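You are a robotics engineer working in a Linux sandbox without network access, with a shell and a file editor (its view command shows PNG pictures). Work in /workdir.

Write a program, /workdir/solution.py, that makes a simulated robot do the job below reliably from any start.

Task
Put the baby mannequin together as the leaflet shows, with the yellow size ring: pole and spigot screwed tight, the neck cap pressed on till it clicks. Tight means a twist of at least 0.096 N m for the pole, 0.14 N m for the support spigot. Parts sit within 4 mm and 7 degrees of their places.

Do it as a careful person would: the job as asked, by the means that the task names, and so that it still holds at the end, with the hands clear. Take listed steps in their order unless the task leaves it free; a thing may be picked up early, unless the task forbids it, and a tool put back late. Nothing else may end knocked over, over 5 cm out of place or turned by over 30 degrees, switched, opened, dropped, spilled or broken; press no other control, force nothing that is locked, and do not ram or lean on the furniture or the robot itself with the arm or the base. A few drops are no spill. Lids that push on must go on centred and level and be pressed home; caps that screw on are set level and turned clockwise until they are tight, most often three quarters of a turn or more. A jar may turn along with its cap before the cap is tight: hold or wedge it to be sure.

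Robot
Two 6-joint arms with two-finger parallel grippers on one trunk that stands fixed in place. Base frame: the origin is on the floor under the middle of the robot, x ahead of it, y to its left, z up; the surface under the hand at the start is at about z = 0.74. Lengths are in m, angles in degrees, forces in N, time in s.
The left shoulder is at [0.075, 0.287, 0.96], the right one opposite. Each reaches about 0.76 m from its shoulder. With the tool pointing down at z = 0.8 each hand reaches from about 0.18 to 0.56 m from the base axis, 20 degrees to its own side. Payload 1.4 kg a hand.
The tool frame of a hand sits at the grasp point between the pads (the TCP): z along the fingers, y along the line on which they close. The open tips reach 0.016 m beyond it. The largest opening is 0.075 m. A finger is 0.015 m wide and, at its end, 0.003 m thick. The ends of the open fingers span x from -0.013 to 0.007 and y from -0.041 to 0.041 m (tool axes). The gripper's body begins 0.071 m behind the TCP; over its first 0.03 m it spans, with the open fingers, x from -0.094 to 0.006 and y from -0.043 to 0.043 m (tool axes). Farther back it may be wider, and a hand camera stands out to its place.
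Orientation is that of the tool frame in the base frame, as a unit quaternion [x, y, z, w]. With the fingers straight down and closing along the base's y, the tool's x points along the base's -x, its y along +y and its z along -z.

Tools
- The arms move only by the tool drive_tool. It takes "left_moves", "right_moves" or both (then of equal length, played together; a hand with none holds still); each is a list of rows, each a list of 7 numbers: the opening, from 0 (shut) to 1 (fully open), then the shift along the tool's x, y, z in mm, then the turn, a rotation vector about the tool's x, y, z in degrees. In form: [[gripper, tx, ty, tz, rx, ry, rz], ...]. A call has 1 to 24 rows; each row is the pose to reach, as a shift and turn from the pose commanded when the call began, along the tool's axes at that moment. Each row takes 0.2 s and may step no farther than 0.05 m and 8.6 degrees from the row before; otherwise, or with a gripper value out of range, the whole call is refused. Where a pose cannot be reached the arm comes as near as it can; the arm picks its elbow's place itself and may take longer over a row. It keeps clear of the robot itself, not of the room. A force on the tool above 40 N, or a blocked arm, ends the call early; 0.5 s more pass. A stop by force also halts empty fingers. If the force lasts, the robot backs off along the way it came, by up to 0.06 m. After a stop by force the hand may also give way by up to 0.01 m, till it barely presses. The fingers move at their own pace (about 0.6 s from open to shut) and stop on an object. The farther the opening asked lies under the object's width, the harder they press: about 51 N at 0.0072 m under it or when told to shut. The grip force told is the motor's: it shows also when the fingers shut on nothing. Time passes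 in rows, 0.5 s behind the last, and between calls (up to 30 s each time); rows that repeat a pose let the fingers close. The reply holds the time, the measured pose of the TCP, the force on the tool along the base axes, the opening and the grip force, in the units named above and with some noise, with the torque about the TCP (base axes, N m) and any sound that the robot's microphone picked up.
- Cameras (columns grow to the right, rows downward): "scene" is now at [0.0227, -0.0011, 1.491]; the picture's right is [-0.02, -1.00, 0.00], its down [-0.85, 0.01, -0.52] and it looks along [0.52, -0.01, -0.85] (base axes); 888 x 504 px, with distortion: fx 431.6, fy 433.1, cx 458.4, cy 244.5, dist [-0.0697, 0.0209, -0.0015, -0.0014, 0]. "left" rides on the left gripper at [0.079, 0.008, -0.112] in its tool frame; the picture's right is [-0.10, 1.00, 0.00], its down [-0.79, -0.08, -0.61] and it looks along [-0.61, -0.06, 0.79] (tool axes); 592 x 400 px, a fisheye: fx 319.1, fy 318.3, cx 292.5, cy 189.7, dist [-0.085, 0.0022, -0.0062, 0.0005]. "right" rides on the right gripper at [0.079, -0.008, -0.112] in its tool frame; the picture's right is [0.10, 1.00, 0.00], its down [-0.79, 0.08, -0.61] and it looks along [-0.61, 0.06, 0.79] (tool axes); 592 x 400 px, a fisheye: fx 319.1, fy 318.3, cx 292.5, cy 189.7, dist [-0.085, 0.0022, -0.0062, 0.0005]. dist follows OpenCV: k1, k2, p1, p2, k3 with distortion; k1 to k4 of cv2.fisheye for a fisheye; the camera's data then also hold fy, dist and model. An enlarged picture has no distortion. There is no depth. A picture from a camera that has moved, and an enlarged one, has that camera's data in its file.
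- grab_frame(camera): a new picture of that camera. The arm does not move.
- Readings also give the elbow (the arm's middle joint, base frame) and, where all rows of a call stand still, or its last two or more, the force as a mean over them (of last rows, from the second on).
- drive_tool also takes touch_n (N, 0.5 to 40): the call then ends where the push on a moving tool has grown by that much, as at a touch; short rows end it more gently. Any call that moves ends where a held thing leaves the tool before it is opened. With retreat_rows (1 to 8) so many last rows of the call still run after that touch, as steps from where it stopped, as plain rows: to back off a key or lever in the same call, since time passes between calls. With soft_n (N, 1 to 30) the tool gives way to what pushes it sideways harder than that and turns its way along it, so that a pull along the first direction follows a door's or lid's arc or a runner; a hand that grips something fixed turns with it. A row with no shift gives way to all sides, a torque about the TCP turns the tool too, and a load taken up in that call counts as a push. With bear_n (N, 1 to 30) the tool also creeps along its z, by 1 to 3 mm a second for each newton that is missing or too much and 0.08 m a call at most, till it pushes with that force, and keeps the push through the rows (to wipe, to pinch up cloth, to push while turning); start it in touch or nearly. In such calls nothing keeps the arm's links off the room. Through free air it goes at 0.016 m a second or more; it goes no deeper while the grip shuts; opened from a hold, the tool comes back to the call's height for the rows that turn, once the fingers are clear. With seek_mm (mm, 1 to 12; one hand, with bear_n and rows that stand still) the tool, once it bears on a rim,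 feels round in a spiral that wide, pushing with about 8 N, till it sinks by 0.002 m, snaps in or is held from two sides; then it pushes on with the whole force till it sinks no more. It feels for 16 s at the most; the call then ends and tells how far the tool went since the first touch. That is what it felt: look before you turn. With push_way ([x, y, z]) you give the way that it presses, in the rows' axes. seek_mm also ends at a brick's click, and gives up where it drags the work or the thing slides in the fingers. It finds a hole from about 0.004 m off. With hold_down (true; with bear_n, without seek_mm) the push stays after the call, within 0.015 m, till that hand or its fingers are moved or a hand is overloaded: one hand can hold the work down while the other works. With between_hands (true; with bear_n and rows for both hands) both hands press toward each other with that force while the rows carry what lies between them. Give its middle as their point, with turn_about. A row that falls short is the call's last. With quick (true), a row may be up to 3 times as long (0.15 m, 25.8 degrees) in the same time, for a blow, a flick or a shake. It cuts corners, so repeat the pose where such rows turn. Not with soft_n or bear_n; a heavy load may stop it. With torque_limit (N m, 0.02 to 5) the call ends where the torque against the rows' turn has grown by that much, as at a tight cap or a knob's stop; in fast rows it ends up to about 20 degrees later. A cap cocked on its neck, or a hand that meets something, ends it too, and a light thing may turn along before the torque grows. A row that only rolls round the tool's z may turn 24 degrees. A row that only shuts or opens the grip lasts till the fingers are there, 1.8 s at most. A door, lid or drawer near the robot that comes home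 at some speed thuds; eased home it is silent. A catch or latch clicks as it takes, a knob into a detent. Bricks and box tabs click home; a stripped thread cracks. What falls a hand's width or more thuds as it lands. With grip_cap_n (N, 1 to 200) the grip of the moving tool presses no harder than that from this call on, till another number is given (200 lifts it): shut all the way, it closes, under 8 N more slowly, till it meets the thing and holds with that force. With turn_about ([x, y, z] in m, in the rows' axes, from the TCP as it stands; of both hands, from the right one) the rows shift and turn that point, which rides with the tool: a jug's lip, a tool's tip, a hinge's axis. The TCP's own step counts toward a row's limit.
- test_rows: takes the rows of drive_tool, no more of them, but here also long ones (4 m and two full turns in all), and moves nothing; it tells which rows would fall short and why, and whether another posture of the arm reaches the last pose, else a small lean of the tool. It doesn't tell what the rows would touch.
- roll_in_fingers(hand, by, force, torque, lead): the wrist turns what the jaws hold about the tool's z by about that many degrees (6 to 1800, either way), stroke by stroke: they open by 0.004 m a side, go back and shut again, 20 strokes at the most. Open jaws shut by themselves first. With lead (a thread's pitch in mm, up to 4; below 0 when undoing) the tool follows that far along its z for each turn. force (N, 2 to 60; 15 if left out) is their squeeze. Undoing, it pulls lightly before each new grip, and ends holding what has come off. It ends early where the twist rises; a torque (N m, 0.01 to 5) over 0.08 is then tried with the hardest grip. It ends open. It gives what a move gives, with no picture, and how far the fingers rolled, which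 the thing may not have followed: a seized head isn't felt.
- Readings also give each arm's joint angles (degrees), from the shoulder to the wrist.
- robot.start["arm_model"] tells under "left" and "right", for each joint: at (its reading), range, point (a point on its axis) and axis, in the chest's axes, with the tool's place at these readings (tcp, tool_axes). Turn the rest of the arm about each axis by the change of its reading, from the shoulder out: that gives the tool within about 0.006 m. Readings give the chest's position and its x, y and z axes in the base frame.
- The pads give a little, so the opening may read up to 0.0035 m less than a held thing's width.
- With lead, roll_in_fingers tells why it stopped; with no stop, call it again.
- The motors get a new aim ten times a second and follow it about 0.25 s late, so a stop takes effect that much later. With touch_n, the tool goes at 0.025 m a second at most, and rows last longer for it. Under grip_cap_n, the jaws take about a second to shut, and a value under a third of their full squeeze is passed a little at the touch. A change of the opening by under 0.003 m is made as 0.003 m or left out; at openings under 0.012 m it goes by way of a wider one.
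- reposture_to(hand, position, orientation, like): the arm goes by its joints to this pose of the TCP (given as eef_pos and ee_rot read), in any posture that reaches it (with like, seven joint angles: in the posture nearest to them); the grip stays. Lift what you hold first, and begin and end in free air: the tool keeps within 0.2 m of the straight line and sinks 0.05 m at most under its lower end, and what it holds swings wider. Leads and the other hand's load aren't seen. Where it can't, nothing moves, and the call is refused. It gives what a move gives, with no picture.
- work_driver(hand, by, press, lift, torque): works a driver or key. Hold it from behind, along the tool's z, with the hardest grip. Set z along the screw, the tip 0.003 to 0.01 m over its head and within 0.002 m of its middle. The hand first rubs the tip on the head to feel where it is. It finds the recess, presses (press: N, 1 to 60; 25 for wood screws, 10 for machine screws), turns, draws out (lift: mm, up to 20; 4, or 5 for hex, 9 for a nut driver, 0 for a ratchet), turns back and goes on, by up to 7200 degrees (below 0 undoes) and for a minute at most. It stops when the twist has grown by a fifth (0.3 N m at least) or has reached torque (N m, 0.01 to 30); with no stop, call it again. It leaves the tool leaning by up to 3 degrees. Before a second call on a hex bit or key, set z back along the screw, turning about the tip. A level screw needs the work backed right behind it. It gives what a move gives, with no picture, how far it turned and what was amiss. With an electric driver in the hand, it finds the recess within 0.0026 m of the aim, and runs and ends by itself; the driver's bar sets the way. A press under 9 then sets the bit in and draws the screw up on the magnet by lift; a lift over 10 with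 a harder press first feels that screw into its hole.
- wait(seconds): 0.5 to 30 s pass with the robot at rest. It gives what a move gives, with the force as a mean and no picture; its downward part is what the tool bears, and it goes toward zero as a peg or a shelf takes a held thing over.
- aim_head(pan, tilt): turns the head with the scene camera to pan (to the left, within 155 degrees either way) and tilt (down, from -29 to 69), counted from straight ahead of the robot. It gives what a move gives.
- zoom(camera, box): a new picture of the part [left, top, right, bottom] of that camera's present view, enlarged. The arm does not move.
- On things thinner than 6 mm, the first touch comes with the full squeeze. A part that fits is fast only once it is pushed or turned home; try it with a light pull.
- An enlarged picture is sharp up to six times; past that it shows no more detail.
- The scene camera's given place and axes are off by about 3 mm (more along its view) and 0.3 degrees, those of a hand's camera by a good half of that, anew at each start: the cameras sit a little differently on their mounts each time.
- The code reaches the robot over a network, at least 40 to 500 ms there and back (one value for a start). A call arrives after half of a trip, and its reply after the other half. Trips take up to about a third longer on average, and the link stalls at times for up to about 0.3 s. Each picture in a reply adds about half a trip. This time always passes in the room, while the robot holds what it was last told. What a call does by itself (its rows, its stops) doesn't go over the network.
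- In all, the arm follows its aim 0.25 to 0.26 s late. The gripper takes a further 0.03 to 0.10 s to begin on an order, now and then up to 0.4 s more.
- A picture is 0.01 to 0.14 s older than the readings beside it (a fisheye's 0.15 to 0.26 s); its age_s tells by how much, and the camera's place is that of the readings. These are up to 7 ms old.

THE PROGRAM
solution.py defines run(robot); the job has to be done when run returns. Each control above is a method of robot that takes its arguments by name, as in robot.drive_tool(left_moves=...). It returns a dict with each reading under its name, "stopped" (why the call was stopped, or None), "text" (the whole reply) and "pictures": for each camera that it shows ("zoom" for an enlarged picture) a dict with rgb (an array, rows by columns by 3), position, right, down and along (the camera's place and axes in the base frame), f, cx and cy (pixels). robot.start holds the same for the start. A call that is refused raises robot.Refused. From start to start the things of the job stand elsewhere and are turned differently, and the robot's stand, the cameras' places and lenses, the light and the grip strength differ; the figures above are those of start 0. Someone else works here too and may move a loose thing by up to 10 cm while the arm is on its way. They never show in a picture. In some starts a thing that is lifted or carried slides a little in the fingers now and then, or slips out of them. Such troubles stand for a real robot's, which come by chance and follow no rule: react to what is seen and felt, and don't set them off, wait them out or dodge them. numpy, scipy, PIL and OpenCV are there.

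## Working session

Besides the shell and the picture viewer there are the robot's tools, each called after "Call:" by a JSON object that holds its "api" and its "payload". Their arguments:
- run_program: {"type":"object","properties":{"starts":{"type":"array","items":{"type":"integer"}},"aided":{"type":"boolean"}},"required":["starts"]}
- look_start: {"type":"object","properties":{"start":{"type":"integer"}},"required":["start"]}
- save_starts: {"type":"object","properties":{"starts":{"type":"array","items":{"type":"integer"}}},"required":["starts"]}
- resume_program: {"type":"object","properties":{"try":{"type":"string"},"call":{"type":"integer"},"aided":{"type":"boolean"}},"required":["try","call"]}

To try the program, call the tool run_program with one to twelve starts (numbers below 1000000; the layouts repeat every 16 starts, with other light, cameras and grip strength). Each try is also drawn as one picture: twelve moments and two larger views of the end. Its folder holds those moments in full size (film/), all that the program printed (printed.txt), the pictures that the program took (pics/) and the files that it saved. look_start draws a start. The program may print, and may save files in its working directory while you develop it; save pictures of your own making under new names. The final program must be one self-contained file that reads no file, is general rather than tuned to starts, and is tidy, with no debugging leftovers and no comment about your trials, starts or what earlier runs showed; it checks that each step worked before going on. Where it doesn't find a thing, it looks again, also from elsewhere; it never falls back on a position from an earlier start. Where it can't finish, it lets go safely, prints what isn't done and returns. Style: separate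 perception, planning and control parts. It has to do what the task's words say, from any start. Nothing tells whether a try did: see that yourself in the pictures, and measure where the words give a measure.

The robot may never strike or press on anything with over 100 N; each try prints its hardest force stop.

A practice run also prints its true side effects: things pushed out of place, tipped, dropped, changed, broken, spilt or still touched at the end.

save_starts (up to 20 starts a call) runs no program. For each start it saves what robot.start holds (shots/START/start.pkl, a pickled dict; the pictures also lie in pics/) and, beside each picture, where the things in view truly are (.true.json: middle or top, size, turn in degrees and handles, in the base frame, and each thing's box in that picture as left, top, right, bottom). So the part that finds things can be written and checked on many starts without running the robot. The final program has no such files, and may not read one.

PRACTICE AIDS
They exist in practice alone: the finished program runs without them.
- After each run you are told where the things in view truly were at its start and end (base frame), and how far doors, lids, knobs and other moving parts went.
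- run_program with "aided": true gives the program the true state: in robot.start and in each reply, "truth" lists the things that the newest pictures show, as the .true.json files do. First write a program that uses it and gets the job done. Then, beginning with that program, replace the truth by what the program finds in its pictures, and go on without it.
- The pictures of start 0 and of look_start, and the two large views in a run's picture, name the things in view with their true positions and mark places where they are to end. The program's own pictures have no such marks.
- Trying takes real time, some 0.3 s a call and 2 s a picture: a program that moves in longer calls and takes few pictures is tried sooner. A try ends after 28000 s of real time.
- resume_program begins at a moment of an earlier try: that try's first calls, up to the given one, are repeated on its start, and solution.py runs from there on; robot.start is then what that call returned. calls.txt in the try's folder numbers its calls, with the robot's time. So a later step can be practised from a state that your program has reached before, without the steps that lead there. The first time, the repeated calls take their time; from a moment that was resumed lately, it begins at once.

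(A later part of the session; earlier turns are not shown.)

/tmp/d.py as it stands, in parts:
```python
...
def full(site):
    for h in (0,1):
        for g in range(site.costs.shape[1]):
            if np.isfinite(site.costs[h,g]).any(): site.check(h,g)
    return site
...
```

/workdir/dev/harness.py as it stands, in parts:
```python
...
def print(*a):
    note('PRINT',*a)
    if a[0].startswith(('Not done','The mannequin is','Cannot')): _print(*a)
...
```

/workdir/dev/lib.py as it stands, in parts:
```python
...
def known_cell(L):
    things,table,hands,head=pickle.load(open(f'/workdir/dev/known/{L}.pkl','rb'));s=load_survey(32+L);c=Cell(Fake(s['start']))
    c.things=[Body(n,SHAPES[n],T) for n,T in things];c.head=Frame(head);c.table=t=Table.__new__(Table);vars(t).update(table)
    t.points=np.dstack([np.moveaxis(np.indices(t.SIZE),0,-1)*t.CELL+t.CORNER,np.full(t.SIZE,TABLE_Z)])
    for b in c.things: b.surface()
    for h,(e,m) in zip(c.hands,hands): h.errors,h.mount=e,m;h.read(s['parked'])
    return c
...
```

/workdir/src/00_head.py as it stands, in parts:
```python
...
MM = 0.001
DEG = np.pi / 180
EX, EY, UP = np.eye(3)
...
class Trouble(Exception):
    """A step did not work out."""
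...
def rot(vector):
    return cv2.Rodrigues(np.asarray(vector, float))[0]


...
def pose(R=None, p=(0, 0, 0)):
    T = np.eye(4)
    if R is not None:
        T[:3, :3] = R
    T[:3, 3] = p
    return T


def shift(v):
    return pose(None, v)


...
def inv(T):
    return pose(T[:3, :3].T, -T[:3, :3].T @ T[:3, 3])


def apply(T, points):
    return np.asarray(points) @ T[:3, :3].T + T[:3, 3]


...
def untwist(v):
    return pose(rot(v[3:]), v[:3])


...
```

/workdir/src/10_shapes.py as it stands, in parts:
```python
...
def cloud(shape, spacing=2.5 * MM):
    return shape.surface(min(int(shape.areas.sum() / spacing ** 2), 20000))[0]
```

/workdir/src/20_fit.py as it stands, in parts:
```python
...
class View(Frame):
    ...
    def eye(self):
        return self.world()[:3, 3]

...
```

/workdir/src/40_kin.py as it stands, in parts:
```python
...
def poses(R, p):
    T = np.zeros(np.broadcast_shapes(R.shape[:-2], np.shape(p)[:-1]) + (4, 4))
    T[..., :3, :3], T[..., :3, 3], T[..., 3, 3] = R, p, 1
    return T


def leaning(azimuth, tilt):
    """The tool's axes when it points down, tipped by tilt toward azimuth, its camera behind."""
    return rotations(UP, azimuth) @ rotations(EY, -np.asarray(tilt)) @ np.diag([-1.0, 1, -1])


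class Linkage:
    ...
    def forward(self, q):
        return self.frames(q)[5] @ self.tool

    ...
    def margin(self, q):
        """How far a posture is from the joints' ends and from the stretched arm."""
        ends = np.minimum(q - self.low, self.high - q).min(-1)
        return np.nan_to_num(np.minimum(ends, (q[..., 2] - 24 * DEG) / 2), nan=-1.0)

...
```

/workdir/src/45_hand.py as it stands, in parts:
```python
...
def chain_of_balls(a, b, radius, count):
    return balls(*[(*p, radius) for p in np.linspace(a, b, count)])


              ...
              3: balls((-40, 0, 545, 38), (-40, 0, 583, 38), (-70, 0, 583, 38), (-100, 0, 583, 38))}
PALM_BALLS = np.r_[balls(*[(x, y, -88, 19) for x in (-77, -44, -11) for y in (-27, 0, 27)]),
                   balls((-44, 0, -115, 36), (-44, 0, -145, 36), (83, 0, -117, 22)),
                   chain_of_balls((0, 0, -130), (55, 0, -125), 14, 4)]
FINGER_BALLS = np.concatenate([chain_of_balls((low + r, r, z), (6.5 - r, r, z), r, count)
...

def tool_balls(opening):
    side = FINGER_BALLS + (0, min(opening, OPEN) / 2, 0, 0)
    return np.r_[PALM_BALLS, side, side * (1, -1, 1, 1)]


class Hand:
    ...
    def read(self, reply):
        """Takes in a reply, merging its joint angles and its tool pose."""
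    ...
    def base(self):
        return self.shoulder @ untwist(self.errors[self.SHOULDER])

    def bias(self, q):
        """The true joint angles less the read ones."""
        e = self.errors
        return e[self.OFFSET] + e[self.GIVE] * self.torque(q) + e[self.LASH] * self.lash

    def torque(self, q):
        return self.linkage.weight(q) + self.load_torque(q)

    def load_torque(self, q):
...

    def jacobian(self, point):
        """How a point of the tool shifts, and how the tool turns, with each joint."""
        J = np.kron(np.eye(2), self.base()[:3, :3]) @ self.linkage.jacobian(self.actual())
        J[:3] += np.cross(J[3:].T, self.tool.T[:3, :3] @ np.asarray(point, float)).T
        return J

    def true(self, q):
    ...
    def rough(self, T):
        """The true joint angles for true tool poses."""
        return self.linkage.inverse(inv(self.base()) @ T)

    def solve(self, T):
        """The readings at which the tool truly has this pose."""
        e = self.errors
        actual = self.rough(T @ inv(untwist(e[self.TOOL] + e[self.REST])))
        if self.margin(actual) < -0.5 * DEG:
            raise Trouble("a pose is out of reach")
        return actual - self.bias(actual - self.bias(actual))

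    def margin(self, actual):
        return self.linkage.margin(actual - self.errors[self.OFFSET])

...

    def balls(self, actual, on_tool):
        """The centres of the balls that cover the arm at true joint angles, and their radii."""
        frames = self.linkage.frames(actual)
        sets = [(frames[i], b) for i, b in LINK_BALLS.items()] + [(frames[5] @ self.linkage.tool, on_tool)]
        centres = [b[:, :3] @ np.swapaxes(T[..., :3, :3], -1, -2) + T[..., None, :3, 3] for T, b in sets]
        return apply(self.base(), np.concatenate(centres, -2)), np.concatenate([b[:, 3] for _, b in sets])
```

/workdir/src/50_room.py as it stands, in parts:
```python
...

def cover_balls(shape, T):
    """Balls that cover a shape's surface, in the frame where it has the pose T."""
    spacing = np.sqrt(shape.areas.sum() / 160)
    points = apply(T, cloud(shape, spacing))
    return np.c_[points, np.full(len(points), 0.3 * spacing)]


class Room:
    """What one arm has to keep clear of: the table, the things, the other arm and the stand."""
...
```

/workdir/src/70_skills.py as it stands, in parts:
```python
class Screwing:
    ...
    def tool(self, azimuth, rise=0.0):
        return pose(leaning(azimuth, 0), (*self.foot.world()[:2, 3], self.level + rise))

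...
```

```bash
cd /workdir && cat src/46_find.py; cat dev/lib.py dev/rt.py dev/dry.py dev/build.sh dev/show.sh
```

```text
# ======================================================================================
# Perception: finding the things
# ======================================================================================

# For each material, the range of warmth, brightness and greenness in which it shows, the table's being zero.
LOOKS = np.array([[(-0.15, 0.14), (-1.3, 0.6), (-0.1, 0.1)], [(0.41, 0.68), (-0.8, 0.9), (-0.04, 0.12)],
                  [(0.93, 1.8), (-1.2, 0.5), (-0.12, 0.14)], [(0.7, 2.6), (-1.2, 0.8), (0.17, 0.9)],
                  [(-1.2, -0.21), (-1.6, 0.2), (-0.25, 0.02)], [(0.7, 1.0), (-0.7, 0.6), (-0.04, 0.15)],
                  [(0.15, 0.42), (-3, -0.15), (-0.08, 0.05)], [(0.14, 0.41), (-1.3, 1.2), (-0.06, 0.05)],
                  [(0.27, 0.48), (-0.3, 0.9), (-0.05, 0.05)], [(9, 9), (9, 9), (9, 9)]], np.float32)
BLUR = np.array([0.07, 0.25, 0.04], np.float32)
# How far glare widens these ranges downward and upward.
GLARE = np.array([(0.2, 0, 0), (0, 0, 0.1)], np.float32)
# How well a spot counts as explained by each material, whatever it looks like.
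CREDIT = np.array([0, 0.4, 0.4, 0.4, 0.4, 0.4, 0.4, 0.6, 0.9, 0.75])


def disc(cells):
    return cv2.getStructuringElement(cv2.MORPH_ELLIPSE, (int(cells) | 1,) * 2)


class Table:
    """A map of the table's top: how far in from its edge each spot is, and where clutter lies."""
    CELL, SIZE, CORNER = 0.004, (350, 500), np.array([0.0, -1.0])

    def __init__(self, view):
        spots = np.moveaxis(np.indices(self.SIZE), 0, -1) * self.CELL + self.CORNER
        self.points = np.dstack([spots, np.full(self.SIZE, TABLE_Z)])
        tones = view.sample(view.project(self.points))[..., :3]
        middle = (np.abs(spots - (0.55, 0)) < (0.2, 0.45)).all(-1)
        plain = (np.abs(tones - np.median(tones[middle], 0)) < (0.13, 0.7, 0.06)).all(-1).astype(np.uint8)
        _, patches, sizes, _ = cv2.connectedComponentsWithStats(cv2.morphologyEx(plain, cv2.MORPH_OPEN, disc(7)))
        large = (patches > 0) & (sizes[patches, cv2.CC_STAT_AREA] * self.CELL ** 2 > 0.008)
        top = cv2.fillConvexPoly(np.zeros_like(plain), cv2.convexHull(cv2.findNonZero(large.astype(np.uint8))), 1)
        self.inside = self.CELL * np.subtract(*(cv2.distanceTransform(m, cv2.DIST_L2, 5) for m in (top, 1 - top)))
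        self.clutter = np.zeros(self.SIZE, bool)

    def index(self, points):
        cells = ((points[..., :2] - self.CORNER) / self.CELL).round().astype(int)
        return tuple(np.moveaxis(cells.clip(0, np.array(self.SIZE) - 1), -1, 0))

    def mark_clutter(self, evidence):
        """Takes for clutter the unknown patches in a view that are wider than any small part."""
        spots, shown = evidence.spots(self.points)
        strange = shown & np.isinf(evidence.depth[spots]) & (evidence.likeness[spots, TABLE] < 0.4)
        cores = cv2.erode((strange | (self.inside < 0.01)).astype(np.uint8), disc(0.1 / self.CELL))
        self.clutter = cv2.dilate(cores & (self.inside > 0.02), disc(0.13 / self.CELL)) > 0

    def relief(self, bodies, highest=0.02):
        """The height of the table and of the things on it, as far as these are flat."""
        heights = np.full(self.SIZE, TABLE_Z)
        for body in bodies:
            if body.name in FLAT or highest > 0.02:
                points = apply(body.world(), cloud(body.shape))
                points = points[points[:, 2] < TABLE_Z + highest]
                np.maximum.at(heights, self.index(points), points[:, 2])
        return heights

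    def unknown_heights(self):
        """How high things of unknown shape may reach: on the clutter and beside the table."""
        beside = (self.inside < 0.02) & (self.points[..., 0] > self.points[self.inside > 0, 0].min() + 0.09)
        return np.where(beside & (self.inside < -0.01), TABLE_Z + 0.12, (self.clutter | beside) * (TABLE_Z + 0.04))

    def spare(self, bodies):
        """How far each spot is from these things, from the clutter and from the edge."""
        free = (self.relief(bodies, 1.0) == TABLE_Z) & ~self.clutter
        return np.minimum(self.CELL * cv2.distanceTransform(free.astype(np.uint8), cv2.DIST_L2, 5), self.inside + 0.01)

    def hideouts(self, search):
        """Points of the table where a thing may lie that a search has not found."""
        unknown = (self.inside > 0.01) & ~self.clutter & (self.relief(search.known, 1.0) == TABLE_Z)
        for evidence in search.evidence:
            spots, shown = evidence.spots(self.points)
            unknown &= ~(shown & np.isinf(evidence.depth[spots]) & (evidence.likeness[spots, TABLE] > 0.6))
        unknown = cv2.erode((unknown & (self.points[..., 0] < 0.78)).astype(np.uint8), disc(3)) > 0
        return self.points[unknown] + UP * 0.01


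class Evidence:
    """What each spot of a view looks like, and how well the things known so far explain it."""

    def __init__(self, view, table, known):
        self.view, self.eye, self.step = view, view.eye(), max(2, int(view.f[0] / 450))
        self.size = view.size // self.step
        whole = view.tones[:self.size[1] * self.step, :self.size[0] * self.step]
        tones = cv2.resize(whole, self.size.tolist(), interpolation=cv2.INTER_AREA).reshape(-1, 4)
        pixels = np.indices(self.size[::-1])[::-1].reshape(2, -1).T * self.step + (self.step - 1) / 2
        self.rays = view.rays(pixels)
        self.ground = self.eye + self.rays * ((TABLE_Z - self.eye[2]) / np.minimum(self.rays[:, 2:], -1e-3))
        cells = table.index(self.ground)
        self.on_table = (table.inside[cells] > 0.006) & ~table.clutter[cells] & view.shows(pixels)
        self.depth, self.material = np.full(len(pixels), np.inf), np.where(self.on_table, TABLE, OTHER)
        for body in view.screens + list(known):
            self.add(body)
        bare = tones[self.material == TABLE, :3] if (self.material == TABLE).any() else tones[:, :3]
        glare, tones = tones[:, 3:], tones[:, :3] - np.median(bare, 0)
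        self.likeness = np.stack([(np.minimum(tones - low + glare * GLARE[0], high - tones + glare * GLARE[1])
                                   / BLUR + 0.5).clip(0, 1).prod(1) for low, high in LOOKS.transpose(0, 2, 1)], 1)

    def add(self, body):
        back = inv(body.world())
        depth, face = body.shape.cast(apply(back, self.eye), self.rays @ back[:3, :3].T)
        nearer = depth < self.depth
        self.depth[nearer], self.material[nearer] = depth[nearer], body.shape.material[face[nearer]]

    def spots(self, points):
        pixels = self.view.project(points)
        shown = self.view.shows(pixels, self.step)
        column, row = np.moveaxis((pixels * shown[..., None] + 0.5).astype(int) // self.step, -1, 0)
        return row * self.size[0] + column, shown

    def surplus(self, spots, material):
        """How much better a material would explain these spots than what is thought to be there."""
        present = self.material[spots]
        return self.likeness[spots, material] - np.maximum(self.likeness[spots, present], CREDIT[present])

    def weigh(self, points, areas, material):
        """For each set of points, the area by which they explain the view better, and the area that shows."""
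        (spots, shown), depth = self.spots(points), norm(points - self.eye)
        areas = (((self.eye - points) * areas).sum(-1) / depth).clip(0) * (shown & (depth < self.depth[spots]))
        return (areas * self.surplus(spots, material)).sum(1), areas.sum(1)


@functools.cache
def sample_of(shape, count=220):
    """Points on the outside of a shape, their areas as vectors, and their materials; the shape shows an area of 1."""
    points, faces = shape.surface(count)
    seen = np.zeros(count, bool)
    for way in unit(np.array(list(itertools.product((-1, 0.1, 1), repeat=3)))):
        eye = shape.centre + way
        seen |= shape.cast(eye, unit(points - eye))[0] > norm(points - eye) - 1e-4
    return points[seen], shape.normals[faces[seen]] * 4 / seen.sum(), shape.material[faces[seen]]


class Search:
    """Looks in some views for things that the known ones do not explain."""

    def __init__(self, views, table, known):
        self.views, self.table, self.known = views, table, list(known)
        self.evidence = [Evidence(view, table, known) for view in views]
        self.random = np.random.default_rng(len(views))

    def weigh(self, shape, T):
        points, areas, material = sample_of(shape)
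        points, areas = (a @ np.swapaxes(T[:, :3, :3], 1, 2) for a in (points, areas))
        return np.sum([e.weigh(points + T[:, None, :3, 3], areas, material) for e in self.evidence], 0)

    def _settle(self, shape, R, middles, relief, eyes):
        """Poses with these axes that slide along their lines of sight till they rest on something."""
        spokes = (sample_of(shape)[0] - shape.centre) @ np.swapaxes(R, 1, 2)
        for _ in range(2):
            points = middles[:, None] + spokes
            clearance = (points[..., 2] - relief[self.table.index(points)]).min(1)
            middles = middles - (middles - eyes) * (clearance / (middles - eyes)[:, 2])[:, None]
        return poses(R, middles - R @ shape.centre)

    def _seeds(self, shape, count):
        """Points at table level, and the eyes that see the shape's main colour there."""
        material, rows = np.bincount(shape.material, shape.areas).argmax(), []
        for e in self.evidence:
            spots = np.flatnonzero(e.on_table & (e.ground[:, 0] < 0.95))
            spots = spots[e.surplus(spots, material) > 0.45]
            rows.append(np.c_[e.ground[spots], np.tile(e.eye, (len(spots), 1))])
        rows = np.concatenate(rows)
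        return np.hsplit(self.random.choice(rows, count) if len(rows) else rows, 2)

    def _likelihood(self, name, T):
        """How likely a thing is to rest in these poses: the lower, the likelier, and on the table only."""
        middles = T[:, :3, :3] @ SHAPES[name].centre + T[:, :3, 3]
        raised = (middles[:, 2] - apply(RESTS[name][0], SHAPES[name].centre)[2]).clip(0) / SHAPES[name].radius
        return (self.table.inside[self.table.index(middles)] > -0.008) / (1 + 0.25 * raised)

    @staticmethod
    def _distinct(name, T, worth, count, apart):
        """The best poses, but none that differs little from a better one, and not all at one place."""
        shape, ways, R = SHAPES[name], SYMMETRY.get(name, 0), T[:, :3, :3]
        facing = R[:, :, 0] if ways == 1 else (R[:, :, 0, None] * R[:, None, :, 0]).reshape(-1, 9) * (ways > 0)
        marks = np.c_[(R @ shape.centre + T[:, :3, 3]) / shape.radius, R[:, :, 2], facing]
        worth, keep = worth.copy(), []
        while worth.max() > 0 and len(keep) < count:
            keep.append(worth.argmax())
            gaps = marks - marks[keep[-1]]
            worth *= (norm(gaps) > apart) * np.where(norm(gaps[:, :3]) < 1.5, 1 - 1.2 / count, 1)
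        return keep

    def guesses(self, name, tilted):
        """The poses that explain the most: as the thing usually rests, or tilted anyhow."""
        shape, random = SHAPES[name], self.random
        relief = cv2.erode(self.table.relief(self.known), disc(3))
        middles, eyes = self._seeds(shape, 3000 if tilted else 1500)
        middles = middles + random.normal(0, 0.5 * shape.radius, middles.shape) * random.random((len(middles), 1)) * (1, 1, 0)
        rests = random.choice(np.array(RESTS[name])[:, :3, :3], len(middles))
        R = rotations(UP, random.uniform(0, 2 * np.pi, len(middles))) @ rests
        if tilted and len(R):
            R[::2] = Rotation.random(len(R[::2]), random).as_matrix()
        T, worth = np.zeros((0, 4, 4)), np.zeros(0)
        for size, count in zip(np.geomspace(1, 0.05, 20), np.geomspace(200, 30, 20)):
            if not len(R):
                return []
            tries = self._settle(shape, R, middles, relief, eyes)
            T, worth = np.r_[T, tries], np.r_[worth, self.weigh(shape, tries)[0] * self._likelihood(name, tries)]
            keep = self._distinct(name, T, worth, count, (0.2 if tilted else 0.03) + size / 2)
            T, worth, eyes, copies = T[keep], worth[keep], self.evidence[0].eye, np.repeat(T[keep], 6, 0)
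            turns = random.normal(0, 0.4 * size, (len(copies), 3)) * (tilted, tilted, 1)
            R = rotations(EX, turns[:, 0]) @ rotations(EY, turns[:, 1]) @ rotations(UP, turns[:, 2]) @ copies[:, :3, :3]
            middles = copies[:, :3, :3] @ shape.centre + copies[:, :3, 3]
            middles[:, :2] += random.normal(0, 0.3 * size * shape.radius, (len(R), 2))
        keep = self._distinct(name, T, worth, *((12, 0.5) if tilted else (6, 0.06)))
        return [T[k] for k in keep if worth[k] > 0.4 * worth.max()]

    def judge(self, name, T, tilted):
        """Fits a guess to the edges: how good it then is, and the thing."""
        body = Body(name, SHAPES[name], T)
        if tilted:
            body.loosen((4, 4, 2), 8)
        else:
            body.T[2, 3] = TABLE_Z
            body.loosen((8, 8, 0.2), (0.1, 0.1, 10))
        fit = Fit(self.views, [body], [Prior(body, body.spread)], self.known, max(4 * MM, 0.12 * body.shape.radius), 70)
        body.surface()
        body.spread = fit.spread_of(body) + body.slack() / 16
        gain, shown = self.weigh(body.shape, body.T[None])[:, 0] + 1e-9
        mark(body, fit.support()[0], gain / shown, shown)
        sure = fit.support()[0] * (gain > 0.2 * shown) * (gain > (0.3 * min(len(self.views), 3) if tilted else 0.06))
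        return sure ** 2 * gain / shown ** 0.5 * self._likelihood(name, body.T[None])[0], sure, gain, body

    def gather(self, names, least=0.55):
        """Finds a thing for each name, the surest first, and gives the names that are left."""
        names, anyhow = list(names), False
        while names:
            offers, left = [], len(names)
            for name in dict.fromkeys(names):
                tilted = anyhow or name in LYING
                offers += [self.judge(name, T, tilted) for T in self.guesses(name, tilted)]
            passed = set()
            for _, sure, gain, body in sorted(offers, key=lambda offer: -offer[0]):
                if sure > least and body.name in names and body.name not in passed:
                    passed.add(body.name)
                    if self.weigh(body.shape, body.T[None])[0, 0] > 0.75 * gain:
                        names.remove(body.name)
                        self.add(body)
            if len(names) == left and (anyhow or set(names) <= set(LYING)):
                break
            anyhow = len(names) == left
        return names

    def add(self, body):
        self.known.append(body)
        for evidence in self.evidence:
            evidence.add(body)
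import glob,os,pickle,json,time,sys
import numpy as np
from PIL import Image
np.set_printoptions(precision=3,suppress=True,linewidth=170)
for _f in sorted(glob.glob('/workdir/src/*.py')): exec(compile(open(_f).read(),_f,'exec'))
def loadpic(path):
    p=json.load(open(path[:-4]+'.json'));p={k:(np.array(v) if isinstance(v,list) else v) for k,v in p.items()}
    p['rgb']=np.array(Image.open(path).convert('RGB'));return p
def mkview(p,*a):
    v=View(p,*a);v.rgb=p['rgb'];return v
def draw(view,bodies,fit=None,scale=1,crop=None,scenery=()):
    img=cv2.resize(view.rgb,None,fx=scale,fy=scale,interpolation=cv2.INTER_CUBIC);allp=[]
    for b in bodies:
        es=[e for e in fit.edges if e.view is view and e.body is b] if fit else [Edges(view,b,list(bodies)+list(scenery),.002,300)]
        for e in es:
            if not e.count: continue
            P=view.project(apply(b.world(),e.local));allp.append(P);fo=e.found if fit else np.ones(len(P))
            for p,f in zip(P,fo): cv2.circle(img,tuple(int(x) for x in ((p+.5)*scale-.5)*16),14,(0,255,0) if f>.4 else (255,0,0),-1,cv2.LINE_AA,4)
    if crop and allp:
        P=np.concatenate(allp);c=(P.min(0)+P.max(0))/2*scale
        img=cv2.getRectSubPix(img,crop,(float(int(c[0])),float(int(c[1]))))
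    return img
def grid(imgs,cols,path='/tmp/a.png'):
    W=max(i.shape[1] for i in imgs);H=max(i.shape[0] for i in imgs)
    im=Image.new('RGB',(W*cols,H*((len(imgs)+cols-1)//cols)))
    for k,i in enumerate(imgs): im.paste(Image.fromarray(i),((k%cols)*W,(k//cols)*H))
    im.save(path)
NAMES={'mannequin foot':'foot','cover ring':'cover','yellow size ring':'yellow','hip piece':'hip','waist piece':'waist','chest piece':'chest','neck piece':'neck','mannequin arm':'arm','pole':'pole','support spigot':'spigot','neck cap':'cap','peg board':'board','arm holder':'holder','blue size ring':'blue'}
class Fake:
    def __init__(s,start): s.start=start
def note(*a): print(*a)
def layout_truth(s):
    out=[]
    for f in glob.glob(f'/workdir/shots/{s}/pics/*.true.json'):
        d=json.load(open(f))
        for t in (d if isinstance(d,list) else d['things']):
            if t['name'] in NAMES and not any(o['name']==t['name'] and o['centre']==t['centre'] for o in out): out.append(t)
    return out
def fake_cell(s,rng):
    c=Cell(Fake(pickle.load(open(f'/workdir/shots/{s}/start.pkl','rb'))))
    for t in layout_truth(s):
        n=NAMES[t['name']]
        if n=='arm': rest=RESTS[n][0 if t['tilt']>101 else 6 if t['tilt']<80 else rng.choice([3,9])];yaw=rng.uniform(0,6.3)
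        elif n in('pole','spigot'): rest=RESTS[n][0];yaw=rng.uniform(0,6.3)
        else: rest=RESTS[n][0];yaw=t['yaw']*DEG
        c.things.append(Body(n,SHAPES[n],pose(rot(UP*yaw),(*t['centre'][:2],0))@rest))
    return c
SURVEYS={int(d.split('start')[1]):d for d in glob.glob('/workdir/runs/02[89]_start*')}
def load_survey(n):
    s=pickle.load(open(SURVEYS[n]+'/survey.pkl','rb'));s['start']=pickle.load(open(SURVEYS[n]+'/start.pkl','rb'));return s
VOL=np.array(list(itertools.product((.24,.85),(-.58,.7),(.74,.88))))
def scene_view(s):
    v=View(s['frame']['pictures']['scene']);v.sharpen(VOL,[t['pictures']['zoom'] for t in s['tiles']]);v.rgb=rgb_of(v);return v
def err(b,tr):
    ts=[t for t in tr if NAMES[t['name']]==b.name]
    if not ts: return '-'
    t=min(ts,key=lambda t:norm(t['centre']-b.middle()));e=(b.middle()-t['centre'])/MM;w=SYMMETRY.get(b.name,0)
    return f"e{norm(e[:2]):.0f},{e[2]:.0f} t{np.degrees(angle(b.world()[:3,2],UP))-t['tilt']:.0f}"+(f" y{np.degrees(wrap(yaw_of(b.world())-t['yaw']*DEG,2*np.pi/w)):.0f}" if w else '')
def offline_cell(s):
    c=Cell(Fake(s['start']))
    for h in c.hands: h.read(s['parked'])
    v=scene_view(s);v.screens=[Body(b.name,b.shape,b.world()) for h in c.hands for b in h.bodies()];return c,v
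def rgb_of(v):
    w,b,g=cv2.split(v.tones)[:3];m=b-g/3;return (np.exp(cv2.merge([m+w/2,m+g,m-w/2]))-10).clip(0,255).astype(np.uint8)
class Replay:
    def __init__(s,d): s.d=d;s.start=d['start'];s.pic={'scene':d['frame']}
    def grab_frame(s,camera): return s.pic[camera]
def offline_survey(n,hands=True):
    s=load_survey(n);r=Replay(s);c=Cell(r)
    for h in c.hands: h.read(s['parked'])
    def overview():
        v=c.view();v.sharpen(c.WORKPLACE,[t['pictures']['zoom'] for t in s['tiles']]);v.rgb=rgb_of(v);return v
    c.overview=overview;views=[c.survey()];c.first=list(c.things)
    if hands:
        for h in c.hands:
            mounted=False
            for name,reading,f in s['hands']:
                if name!=h.name: continue
                for x in c.hands: x.read(reading)
                r.pic[name]=f;mounted=mounted or c.find_mount(h);v=c.locate(h)
                if v: v.rgb=f['pictures'][name]['rgb'];views.append(v)
            for x in c.hands: x.read(s['parked'])
    return c,views
def brief(bodies,tr,every=False):
    msg=''
    for b in bodies:
        e=err(b,tr);nums=[abs(float(x)) for x in __import__('re').findall(r'-?\d+',e)]
        if every or b.name in LYING or b.marks[0]<.6 or b.marks[1]<.4 or (nums and (nums[0]>12 or max(nums[1:])>3)): msg+=f' | {b.name} {" ".join(str(int(100*m)) for m in b.marks)} {e}'
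    return msg+f' ({len(bodies)})'
def known_cell(L):
    things,table,hands,head=pickle.load(open(f'/workdir/dev/known/{L}.pkl','rb'));s=load_survey(32+L);c=Cell(Fake(s['start']))
    c.things=[Body(n,SHAPES[n],T) for n,T in things];c.head=Frame(head);c.table=t=Table.__new__(Table);vars(t).update(table)
    t.points=np.dstack([np.moveaxis(np.indices(t.SIZE),0,-1)*t.CELL+t.CORNER,np.full(t.SIZE,TABLE_Z)])
    for b in c.things: b.surface()
    for h,(e,m) in zip(c.hands,hands): h.errors,h.mount=e,m;h.read(s['parked'])
    return c
_h=open('/workdir/dev/harness.py').read()
exec(_h[_h.index('def truth('):_h.index('def finish(')])
def report(*a): pass
class Quiet:
    n=0;truth=None;time=0;Refused=Exception
    def __init__(s,start): s.start=start
Fake.truth=Replay.truth=None
def state(path):
    path=glob.glob('/workdir/runs/'+path+'*.pkl')[0]
    job=Assembly(Quiet(pickle.load(open(os.path.dirname(path)+'/start.pkl','rb'))));restore(job,pickle.load(open(path,'rb')));return job
import sys;sys.path.insert(0,'/workdir/dev')
from lib import *
def case(path):
    job=state(path);c=job.cell;hand,T=job.planner.tried[-1]
    if hand.load: T=shift(UP*(JOINTS[hand.load.name].rise))@T
    else: T=T@shift(UP*-.045)
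    if '53' in path:
        T=shift(UP*.04)@job.planner.plan(hand.load,seats('neck',c.named('chest')[0]),JOINTS['neck'].rise).goal@inv(hand.load.T)
    return job,hand,hand.solve(T)+hand.bias(hand.solve(T))
CASES=['030_start50/state_1354','030_start50/state_1556','030_start50/state_1649','030_start52/state_0409','030_start53/state_0154','030_start55/state_0057','030_start51/state_1840','030_start48/state_0385']
if __name__=='__main__':
  for p in CASES:
    job,hand,goal=case(p);room=job.planner.room(hand);on=tool_balls(hand.width if hand.load else .064)
    if hand.load: on=np.r_[on,cover_balls(hand.load.shape,hand.load.T)]
    print(p,hand.name,hand.load and hand.load.name,'q',hand.actual()/DEG,'goal',goal/DEG,'gaps',np.array(room.gaps(np.array([hand.actual(),goal]),on)).T.ravel()/MM)
    way=np.linspace(hand.actual(),goal,21);print('   ',(room.gap(way,on)/MM).round(0));o=job.cell.other(hand);print('    other',o.q/DEG, (hand.tool.T[:3,3]*1e3).round(0))
exec(open('/workdir/dev/lib.py').read())
def dry(c):
    p=Planner(c);N=lambda n:c.named(n)[0];out=[]
    def bring(b,goals,rise=.04,stops=True,depth=0):
        for k in range(7):
            o=p.hindrance(b) if depth<2 else None
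            if o:
                out.append(f'[aside {o.name}');ok=aside(o,b.middle(),depth+1);out.append(']')
                if ok: continue
            pl=p.plan(b,goals,rise,stops)
            if pl.goal is None:
                d=p.nudge(b)
                if d is None: out.append(f'***FAIL src {p.effort(b,p.rooms([b])):.1f}');return False
                out.append(f'nudge {d.hand.name[0]} {d.move[:2]} t{np.degrees(np.arccos(-d.tool[2,2])):.0f}');b.T=shift(d.move-unit(d.move)*.006)@b.T;continue
            out.append(f'{pl.cost:.1f}'+''.join(m.hand.name[0].upper() for m in pl.holds)+('' if pl.final else ','));b.T=pl.goal
            if pl.final: return True
        out.append('***LOOP')
    def aside(b,away,depth=0):
        rooms=p.later_rooms(b);places=p.free_places(b,6,away);good=[T for T in places if p.effort(b,rooms,T)<2.5]
        ok=bring(b,good or places,.04,False,depth);out.append(f'{len(good)}/{len(places)} {b.middle()[:2]}');return ok
    f=N('foot');T=p.foot_place(f)
    if T is not None: out.append(f'foot {T[:2,3]}');bring(f,[T],.04,False)
    out.append(f'r{[round(float(norm((f.T-h.base())[:2,3])),2) for h in c.hands]}')
    for n in ('cover','pole','yellow','spigot','hip','waist','chest','arm','arm','neck','cap'):
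        t=time.time()
        if n=='hip':
            for b in [b for b in c.things if b.name in ORDER[5:]]:
                e=p.effort(b,p.later_rooms(b))
                if e>p.HARD and p.effort(b,p.rooms([b]))<e-2: out.append(f'[early {b.name}');aside(b,None);out.append(']')
        bs=[b for b in c.named(n) if b.parent is None];j=JOINTS[n];host=N(j.host)
        if not bs: out.append(f'| {n} missing');continue
        b=bs[0];goals=[x for x in seats(n,host) if not any(o.parent and np.allclose(o.world(),x) for o in c.named(n))]
        out.append('| '+n);ok=bring(b,goals,j.travel+(.075 if n=='hip' else .02))
        b.T=min(goals,key=lambda x:norm(twist(inv(x)@b.T)));b.join(host)
        if n in('pole','spigot'):
            b.T=shift(-UP*.005)@b.T;h,a,z=p.strokes(b,apply(b.world(),(0,0,.04)));out.append(f's{h.name[0]}{(a-z)/DEG:.0f}')
        if time.time()-t>8: out.append(f'({time.time()-t:.0f}s)')
    return ' '.join(out)
if __name__=='__main__':
    for L in map(int,sys.argv[1:]): print(L,dry(known_cell(L)),flush=True)
#!/bin/bash
# dev/build.sh [experiment.py]: solution.py = src + harness (+ experiment);  dev/build.sh final: src without the dev lines
cd /workdir
if [ "$1" = final ]; then cat src/*.py | grep -v -E '^\s*(note|report|mark|heard|gaps|planned|stage)\(' > solution.py
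else cat src/*.py dev/harness.py $1 > solution.py; fi
python -c "import ast;ast.parse(open('solution.py').read())"
#!/bin/bash
# dev/show.sh RUN_startS from to [all]: log lines between call numbers
python - "$@" <<'PY'
import sys,re
d,a,b=sys.argv[1],int(sys.argv[2]),int(sys.argv[3]);full=len(sys.argv)>4;n=0
for l in open(f'/workdir/runs/{d}/out.txt'):
    m=re.search(r'@(\d+)',l)
    if m: n=int(m.group(1))
    if a<=n<=b and 'stops so far' not in l[:26] and 'locate' not in l and (full or not re.match(r'    @\d+ look all',l)) and 'reconsider' not in l[:12] or a<=n<=b and full and 'reconsider' in l:
        l=re.sub(r' +',' ',l.rstrip());l=l.replace('[ ','[').replace(' ]',']')
        if 'File "' in l: l='  TB '+' '.join(re.findall(r'in (\w+)',l))
        if not full: l=re.sub(r' <foot [^>]*>','',l)
        print(l[:230])
PY
```

```bash
cd /workdir && cat dev/sagstat.py; grep -h "^END" runs/030_start*/out.txt | cut -c1-250; free -m; dev/show.sh 030_start52 50 140 | head -30
```

```text
import sys;sys.path.insert(0,'/workdir/dev')
from lib import *
np.set_printoptions(precision=2,suppress=True,linewidth=200)
out=[]
for d in sorted(glob.glob('/workdir/runs/'+sys.argv[1]+'_start*')):
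  s=pickle.load(open(f'{d}/start.pkl','rb'));L=pickle.load(open(f'{d}/log.pkl','rb'))
  for name in HANDS:
    h=Hand(name,s);C=h.told(h.q);ik=lambda T:h.linkage.inverse(inv(h.shoulder)@T);X=[]
    for n,k,ar,r in L:
        if name+'_eef_pos' not in r: continue
        rows=ar.get(name+'_moves');q0=h.q.copy()
        if not rows and k!='reposture_to': continue
        h.read(r)
        if rows:
            Cs=[C@pose(rot(np.array(x[4:])*DEG),np.array(x[1:4])*MM) for x in rows];C=Cs[-1]
        if r['stopped'] or k=='reposture_to' and ar['hand']==name: C=h.told(h.q);continue
        if rows and len(rows)>=5 and rows[-2]==rows[-3]==rows[-4] and rows[-1]!=rows[-2]:
            X.append(np.r_[n,h.q,ik(C)-h.q,ik(Cs[-2])-h.q,ik(Cs[-2])-ik(C),h.q-q0,h.linkage.weight(h.q),h.width,rows[-1][0]])
    out.append((d[-2:],name,np.array(X)))
pickle.dump(out,open('/tmp/sag.pkl','wb'))
END sim 1138.6 real 2669 cpu 700 MB 408 {'drive_tool': (269, 1584), 'aim_head': (1, 1), 'grab_frame': (88, 117), 'zoom': (111, 111)}
END sim 2337.0 real 4247 cpu 628 MB 916 {'drive_tool': (877, 2961), 'aim_head': (1, 1), 'grab_frame': (225, 253), 'zoom': (330, 307)}
END sim 3374.7 real 5882 cpu 564 MB 934 {'drive_tool': (1260, 4282), 'aim_head': (1, 1), 'grab_frame': (304, 371), 'zoom': (498, 564), 'reposture_to': (1, 1)}
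END sim 3597.1 real 6077 cpu 427 MB 985 {'drive_tool': (1297, 4349), 'aim_head': (1, 2), 'grab_frame': (320, 457), 'zoom': (529, 766)}
END sim 1161.8 real 2288 cpu 734 MB 823 {'drive_tool': (264, 1210), 'aim_head': (1, 1), 'grab_frame': (68, 91), 'zoom': (111, 102)}
END sim 1157.9 real 2470 cpu 770 MB 407 {'drive_tool': (266, 1346), 'aim_head': (1, 1), 'grab_frame': (69, 93), 'zoom': (96, 79)}
END sim 1859.4 real 3544 cpu 383 MB 975 {'drive_tool': (711, 2696), 'aim_head': (1, 1), 'grab_frame': (150, 170), 'zoom': (243, 202)}
END sim 319.0 real 671 cpu 195 MB 796 {'drive_tool': (66, 295), 'aim_head': (1, 3), 'grab_frame': (41, 66), 'zoom': (45, 47)}
               total        used        free      shared  buff/cache   available
Mem:            3987         310        3752          13          97        3676
Swap:              0           0           0
plan waist @62 cpu40 0.02 ['l w52 t23'] True [397 344 850]
 @72 hover [0.05 0.68 3.18] of 24 [0.2 0.5 -1.8]
 @75 lowered [1.57 0.96 -7.51] of 24 [-0.3 -0.2 0.3]
 @76 slid [0.41 -0.86 -24.45] of 24 [3.6 0.2 2.3]
 @80 seen [0.51 0.46 -24.27] of 24 [1.1 0.9 -1.]
 seat True 0.35 0.44 <waist [399 346 897] y-80 t0 err [-1.8 -2.1 0.6] t0> <hip [399 346 807] y-80 t0 err [-1.3 -1.4 0.5] t0>
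===== chest1 @84 sim 129 real 228 cpu 44
plan chest @90 cpu44 0.86 ['l w30 t35'] True [397 344 921]
 trimmed [0.18 0.88 0.18 -3.32 2.3 -0.07]
 width 29.3 29.8 53.1
plan chest @102 cpu45 0.16 ['l w31 t34'] True [397 344 921]
 @114 hover [3.18 0.3 5.19] of 24 [0.3 0.1 -2.1]
 @127 hover [2.46 0.15 4.93] of 24 [0.4 -0.2 -2.7]
 @140 hover [1.51 0.1 4.32] of 24 [0.8 0.8 -2.1]
```

```bash
cd /workdir && cp -r src src_030 && python - <<'E'
import re
p='src/45_hand.py';s=open(p).read()
s=s.replace('''PALM_BALLS = np.r_[balls(*[(x, y, -88, 19) for x in (-77, -44, -11) for y in (-27, 0, 27)]),
                   balls((-44, 0, -115, 36), (-44, 0, -145, 36), (83, 0, -117, 22)),
                   chain_of_balls((0, 0, -130), (55, 0, -125), 14, 4)]''',
'''CAMERA_CORNERS = apply(pose(rot(EY * -37.7 * DEG), (85, 0, -120.5)),
                       list(itertools.product((-5.5, 5.5), (-13, 0, 13), (-4.5, 4.5))))
PALM_BALLS = np.r_[balls(*[(x, y, -88, 19) for x in (-77, -44, -11) for y in (-27, 0, 27)]),
                   balls((-44, 0, -115, 36), (-44, 0, -145, 36), *[(*p, 7) for p in CAMERA_CORNERS]),
                   chain_of_balls((0, 0, -130), (64, 0, -123), 13, 5)]''')
s=s.replace('''        e = self.errors
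        actual = self.rough(T @ inv(untwist(e[self.TOOL] + e[self.REST])))
        if self.margin(actual) < -0.5 * DEG:
            raise Trouble("a pose is out of reach")
        return actual - self.bias(actual - self.bias(actual))
''','''        e, linkage = self.errors, self.linkage
        actual = self.rough(T @ inv(untwist(e[self.TOOL] + e[self.REST])))
        if self.margin(actual) < -6 * DEG:
            raise Trouble("a pose is out of reach")
        q = self.reading(actual)
        beyond = q.clip(linkage.low + DEG, linkage.high - DEG) - q
        if beyond.any():
            J = self.jacobian(np.zeros(3) if self.load is None else self.load.T[:3, 3], actual)
            A = J / np.repeat([MM, 3 * DEG], 3)[:, None]
            beyond[beyond == 0] = np.linalg.lstsq(A[:, beyond == 0], -A @ beyond, rcond=None)[0]
        return q + beyond

    def reading(self, actual):
        return actual - self.bias(actual - self.bias(actual))
''')
s=s.replace('''        """The readings at which the tool truly has this pose."""''','''        """The readings at which the tool truly has this pose; at a joint's end it leans, but keeps its place."""''')
s=s.replace('''    def jacobian(self, point):
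        """How a point of the tool shifts, and how the tool turns, with each joint."""
        J = np.kron(np.eye(2), self.base()[:3, :3]) @ self.linkage.jacobian(self.actual())
        J[:3] += np.cross(J[3:].T, self.tool.T[:3, :3] @ np.asarray(point, float)).T
        return J
''','''    def jacobian(self, point, actual=None):
        """How a point of the tool shifts, and how the tool turns, with each joint."""
        actual = self.actual() if actual is None else actual
        J = self.linkage.jacobian(actual)
        J[:3] += np.cross(J[3:].T, self.linkage.forward(actual)[:3, :3] @ np.asarray(point, float)).T
        return np.kron(np.eye(2), self.base()[:3, :3]) @ J
''')
s=s.replace('''    def balls(self, actual, on_tool):''','''    def cargo(self, opening):
        """The balls that cover the tool, so far open, and what it holds."""
        if self.load is None:
            return tool_balls(opening)
        return np.r_[tool_balls(self.width), cover_balls(self.load.shape, self.load.T)]

    def balls(self, actual, on_tool):''')
s=s.replace('''def tool_balls(opening):''','''def cover_balls(shape, T):
    """Balls that cover a shape's surface, in the frame where it has the pose T."""
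    spacing = np.sqrt(shape.areas.sum() / 160)
    points = apply(T, cloud(shape, spacing))
    return np.c_[points, np.full(len(points), 0.3 * spacing)]


def tool_balls(opening):''')
open(p,'w').write(s)
p='src/40_kin.py';s=open(p).read()
s=s.replace("nan=-1.0)","nan=-np.pi)")
open(p,'w').write(s)
E
export OMP_NUM_THREADS=1 OPENBLAS_NUM_THREADS=1; python dev/rt.py; python - <<'E'
import sys;sys.path.insert(0,'/workdir/dev')
from lib import *
c=known_cell(4);h=c.hands[0];print(h.linkage.low/DEG,h.linkage.high/DEG)
for tilt in (40,45,50,55,60,65):
    r=np.arange(.5,.8,.001);b=h.base()[:3,3]
    T=poses(leaning(0*r,0*r+tilt*DEG),np.c_[b[0]+r,b[1]+0*r,0*r+.745])@shift(-UP*.016)
    q=h.rough(T);m=h.margin(q);print(tilt,[r[m>x*DEG].max().round(3) for x in (-3,0,2,4,6)],q[m>2*DEG][-1]/DEG,(apply(T[0],PALM_BALLS[:,:3])[:,2]-PALM_BALLS[:,3]).min().round(4))
E
```

```text
030_start50/state_1354 left arm q [ 66.34   56.682  82.301 -40.944 101.196  23.633] goal [ -8.721   5.493  89.331  59.233  36.764 -66.007] gaps [ 49.036  40.    231.545   3.33 ]
    [ 40.  40.  40.  40.  40.  32.   7.  -3. -11. -16. -21. -25. -17. -14. -11. -16.  -9.  -5.  -3.  -3.   3.]
    other [-62.338   4.199  95.973  77.86   89.71   -0.034] [ 371. -316.  893.]
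030_start50/state_1556 left None q [-62.434   5.074  95.675  84.119  90.724  -0.313] goal [62.214 52.608 80.68   2.536 90.615  1.9  ] gaps [241.911  40.     43.109  20.297]
    [ 40.  40.  40.  40.  40.  40.  40.  40.  40.  18.  -5. -15. -15. -37. -38. -35. -41. -15.  31.  31.  20.]
    other [-62.361   3.6    96.585  77.721  90.096  -0.558] [187. 506. 999.]
030_start50/state_1649 left None q [-62.      4.994  96.352  83.677  90.599  -0.136] goal [61.99  50.599 88.627 -8.401 90.368  1.469] gaps [239.821  40.     41.668  38.398]
    [ 40.  40.  40.  40.  40.  40.  40.  40.  40.  15.  -7. -22. -26. -39. -40. -35. -33. -20.  28.  40.  38.]
    other [-62.592   3.296  96.524  77.763  90.08   -0.133] [189. 504. 997.]
030_start52/state_0409 left arm q [ 60.528  71.33   45.229  23.003  84.404 -49.346] goal [-48.548  -5.31  119.172  46.366  51.612 107.186] gaps [ 17.714  34.116 174.664   4.065]
    [ 18.  28.  27.  40.  -3.  -2.  40.  40.  40.  31.  14.  10.  -6. -18. -17. -11. -10.  -3.  -3.  -3.   4.]
    other [-61.922   3.92   96.012  77.951  90.103   0.318] [ 378. -263.  796.]
030_start53/state_0154 right neck q [ 13.899  69.234  52.676  11.93   74.188 -13.787] goal [62.035 46.906 92.69  -8.738 90.44   1.8  ] gaps [23.685 16.29  38.992 38.994]
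    [ 16.   3. -10. -12.  -1.   2.   2.  11.  22.  21.  22.  13.   2.   2.   9.  25.  26.  27.  33.  38.  39.]
    other [-62.3     4.521  95.728  78.26   89.894  -0.02 ] [ 698. -121.  790.]
030_start55/state_0057 left waist q [-10.043  60.195  42.979  53.59   87.201  -6.501] goal [-10.357  16.146  86.409  52.977  90.208  -0.423] gaps [ 23.861  29.574 148.542  14.282]
    [24. 24. 18. 12.  6. -1. -5. -5. -3. -5. -5. -2. -6. -5. -4. -4.  0.  4.  8. 11. 14.]
    other [-62.08    3.946  96.27   77.853  90.09   -0.269] [603. 395. 860.]
030_start51/state_1840 left None q [-60.483   4.668  95.313  79.508  89.321   1.488] goal [ 42.766  47.45   93.837  -5.668  64.902 -22.265] gaps [241.37   40.     40.356  19.795]
    [ 40.  40.  40.  40.  40.  40.  40.  40.  40.  15.  -9. -23. -29. -37. -40. -36. -40. -36. -36.   1.  20.]
    other [-61.815   3.434  95.697  78.259  89.906  -0.311] [186. 519. 999.]
030_start48/state_0385 right yellow q [39.705 43.115 82.705 48.88  89.923 24.286] goal [38.949 38.434 80.928 56.455 93.486 53.563] gaps [56.168 -0.846 96.661 10.037]
    [-1. -1. -1. -1. -1. -1. -1. -1. -1. -1. -1.  0.  2.  3.  3.  4.  5.  6.  7.  9. 10.]
    other [-61.868   3.838  95.856  78.211  89.905   0.025] [391. -21. 818.]
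[-148.  -88.    2.  -88.    2. -118.] [173. 118. 175.  88. 178. 118.]
40 [np.float64(0.666), np.float64(0.665), np.float64(0.663), np.float64(0.661), np.float64(0.658)] [-0.036 82.51  28.206 30.381 90.032 -0.031] 0.7816
45 [np.float64(0.686), np.float64(0.684), np.float64(0.682), np.float64(0.68), np.float64(0.677)] [-0.036 83.663 28.657 23.777 90.029 -0.035] 0.7684
50 [np.float64(0.703), np.float64(0.702), np.float64(0.7), np.float64(0.698), np.float64(0.695)] [-0.037 85.4   28.284 17.413 90.025 -0.037] 0.755
55 [np.float64(0.719), np.float64(0.718), np.float64(0.716), np.float64(0.714), np.float64(0.711)] [-0.038 87.083 28.369 10.644 90.021 -0.04 ] 0.741
60 [np.float64(0.734), np.float64(0.732), np.float64(0.73), np.float64(0.728), np.float64(0.725)] [-0.039 88.919 28.469  3.709 90.017 -0.042] 0.7266
65 [np.float64(0.745), np.float64(0.744), np.float64(0.742), np.float64(0.74), np.float64(0.737)] [-0.04  91.099 28.161 -3.164 90.013 -0.044] 0.7123
```

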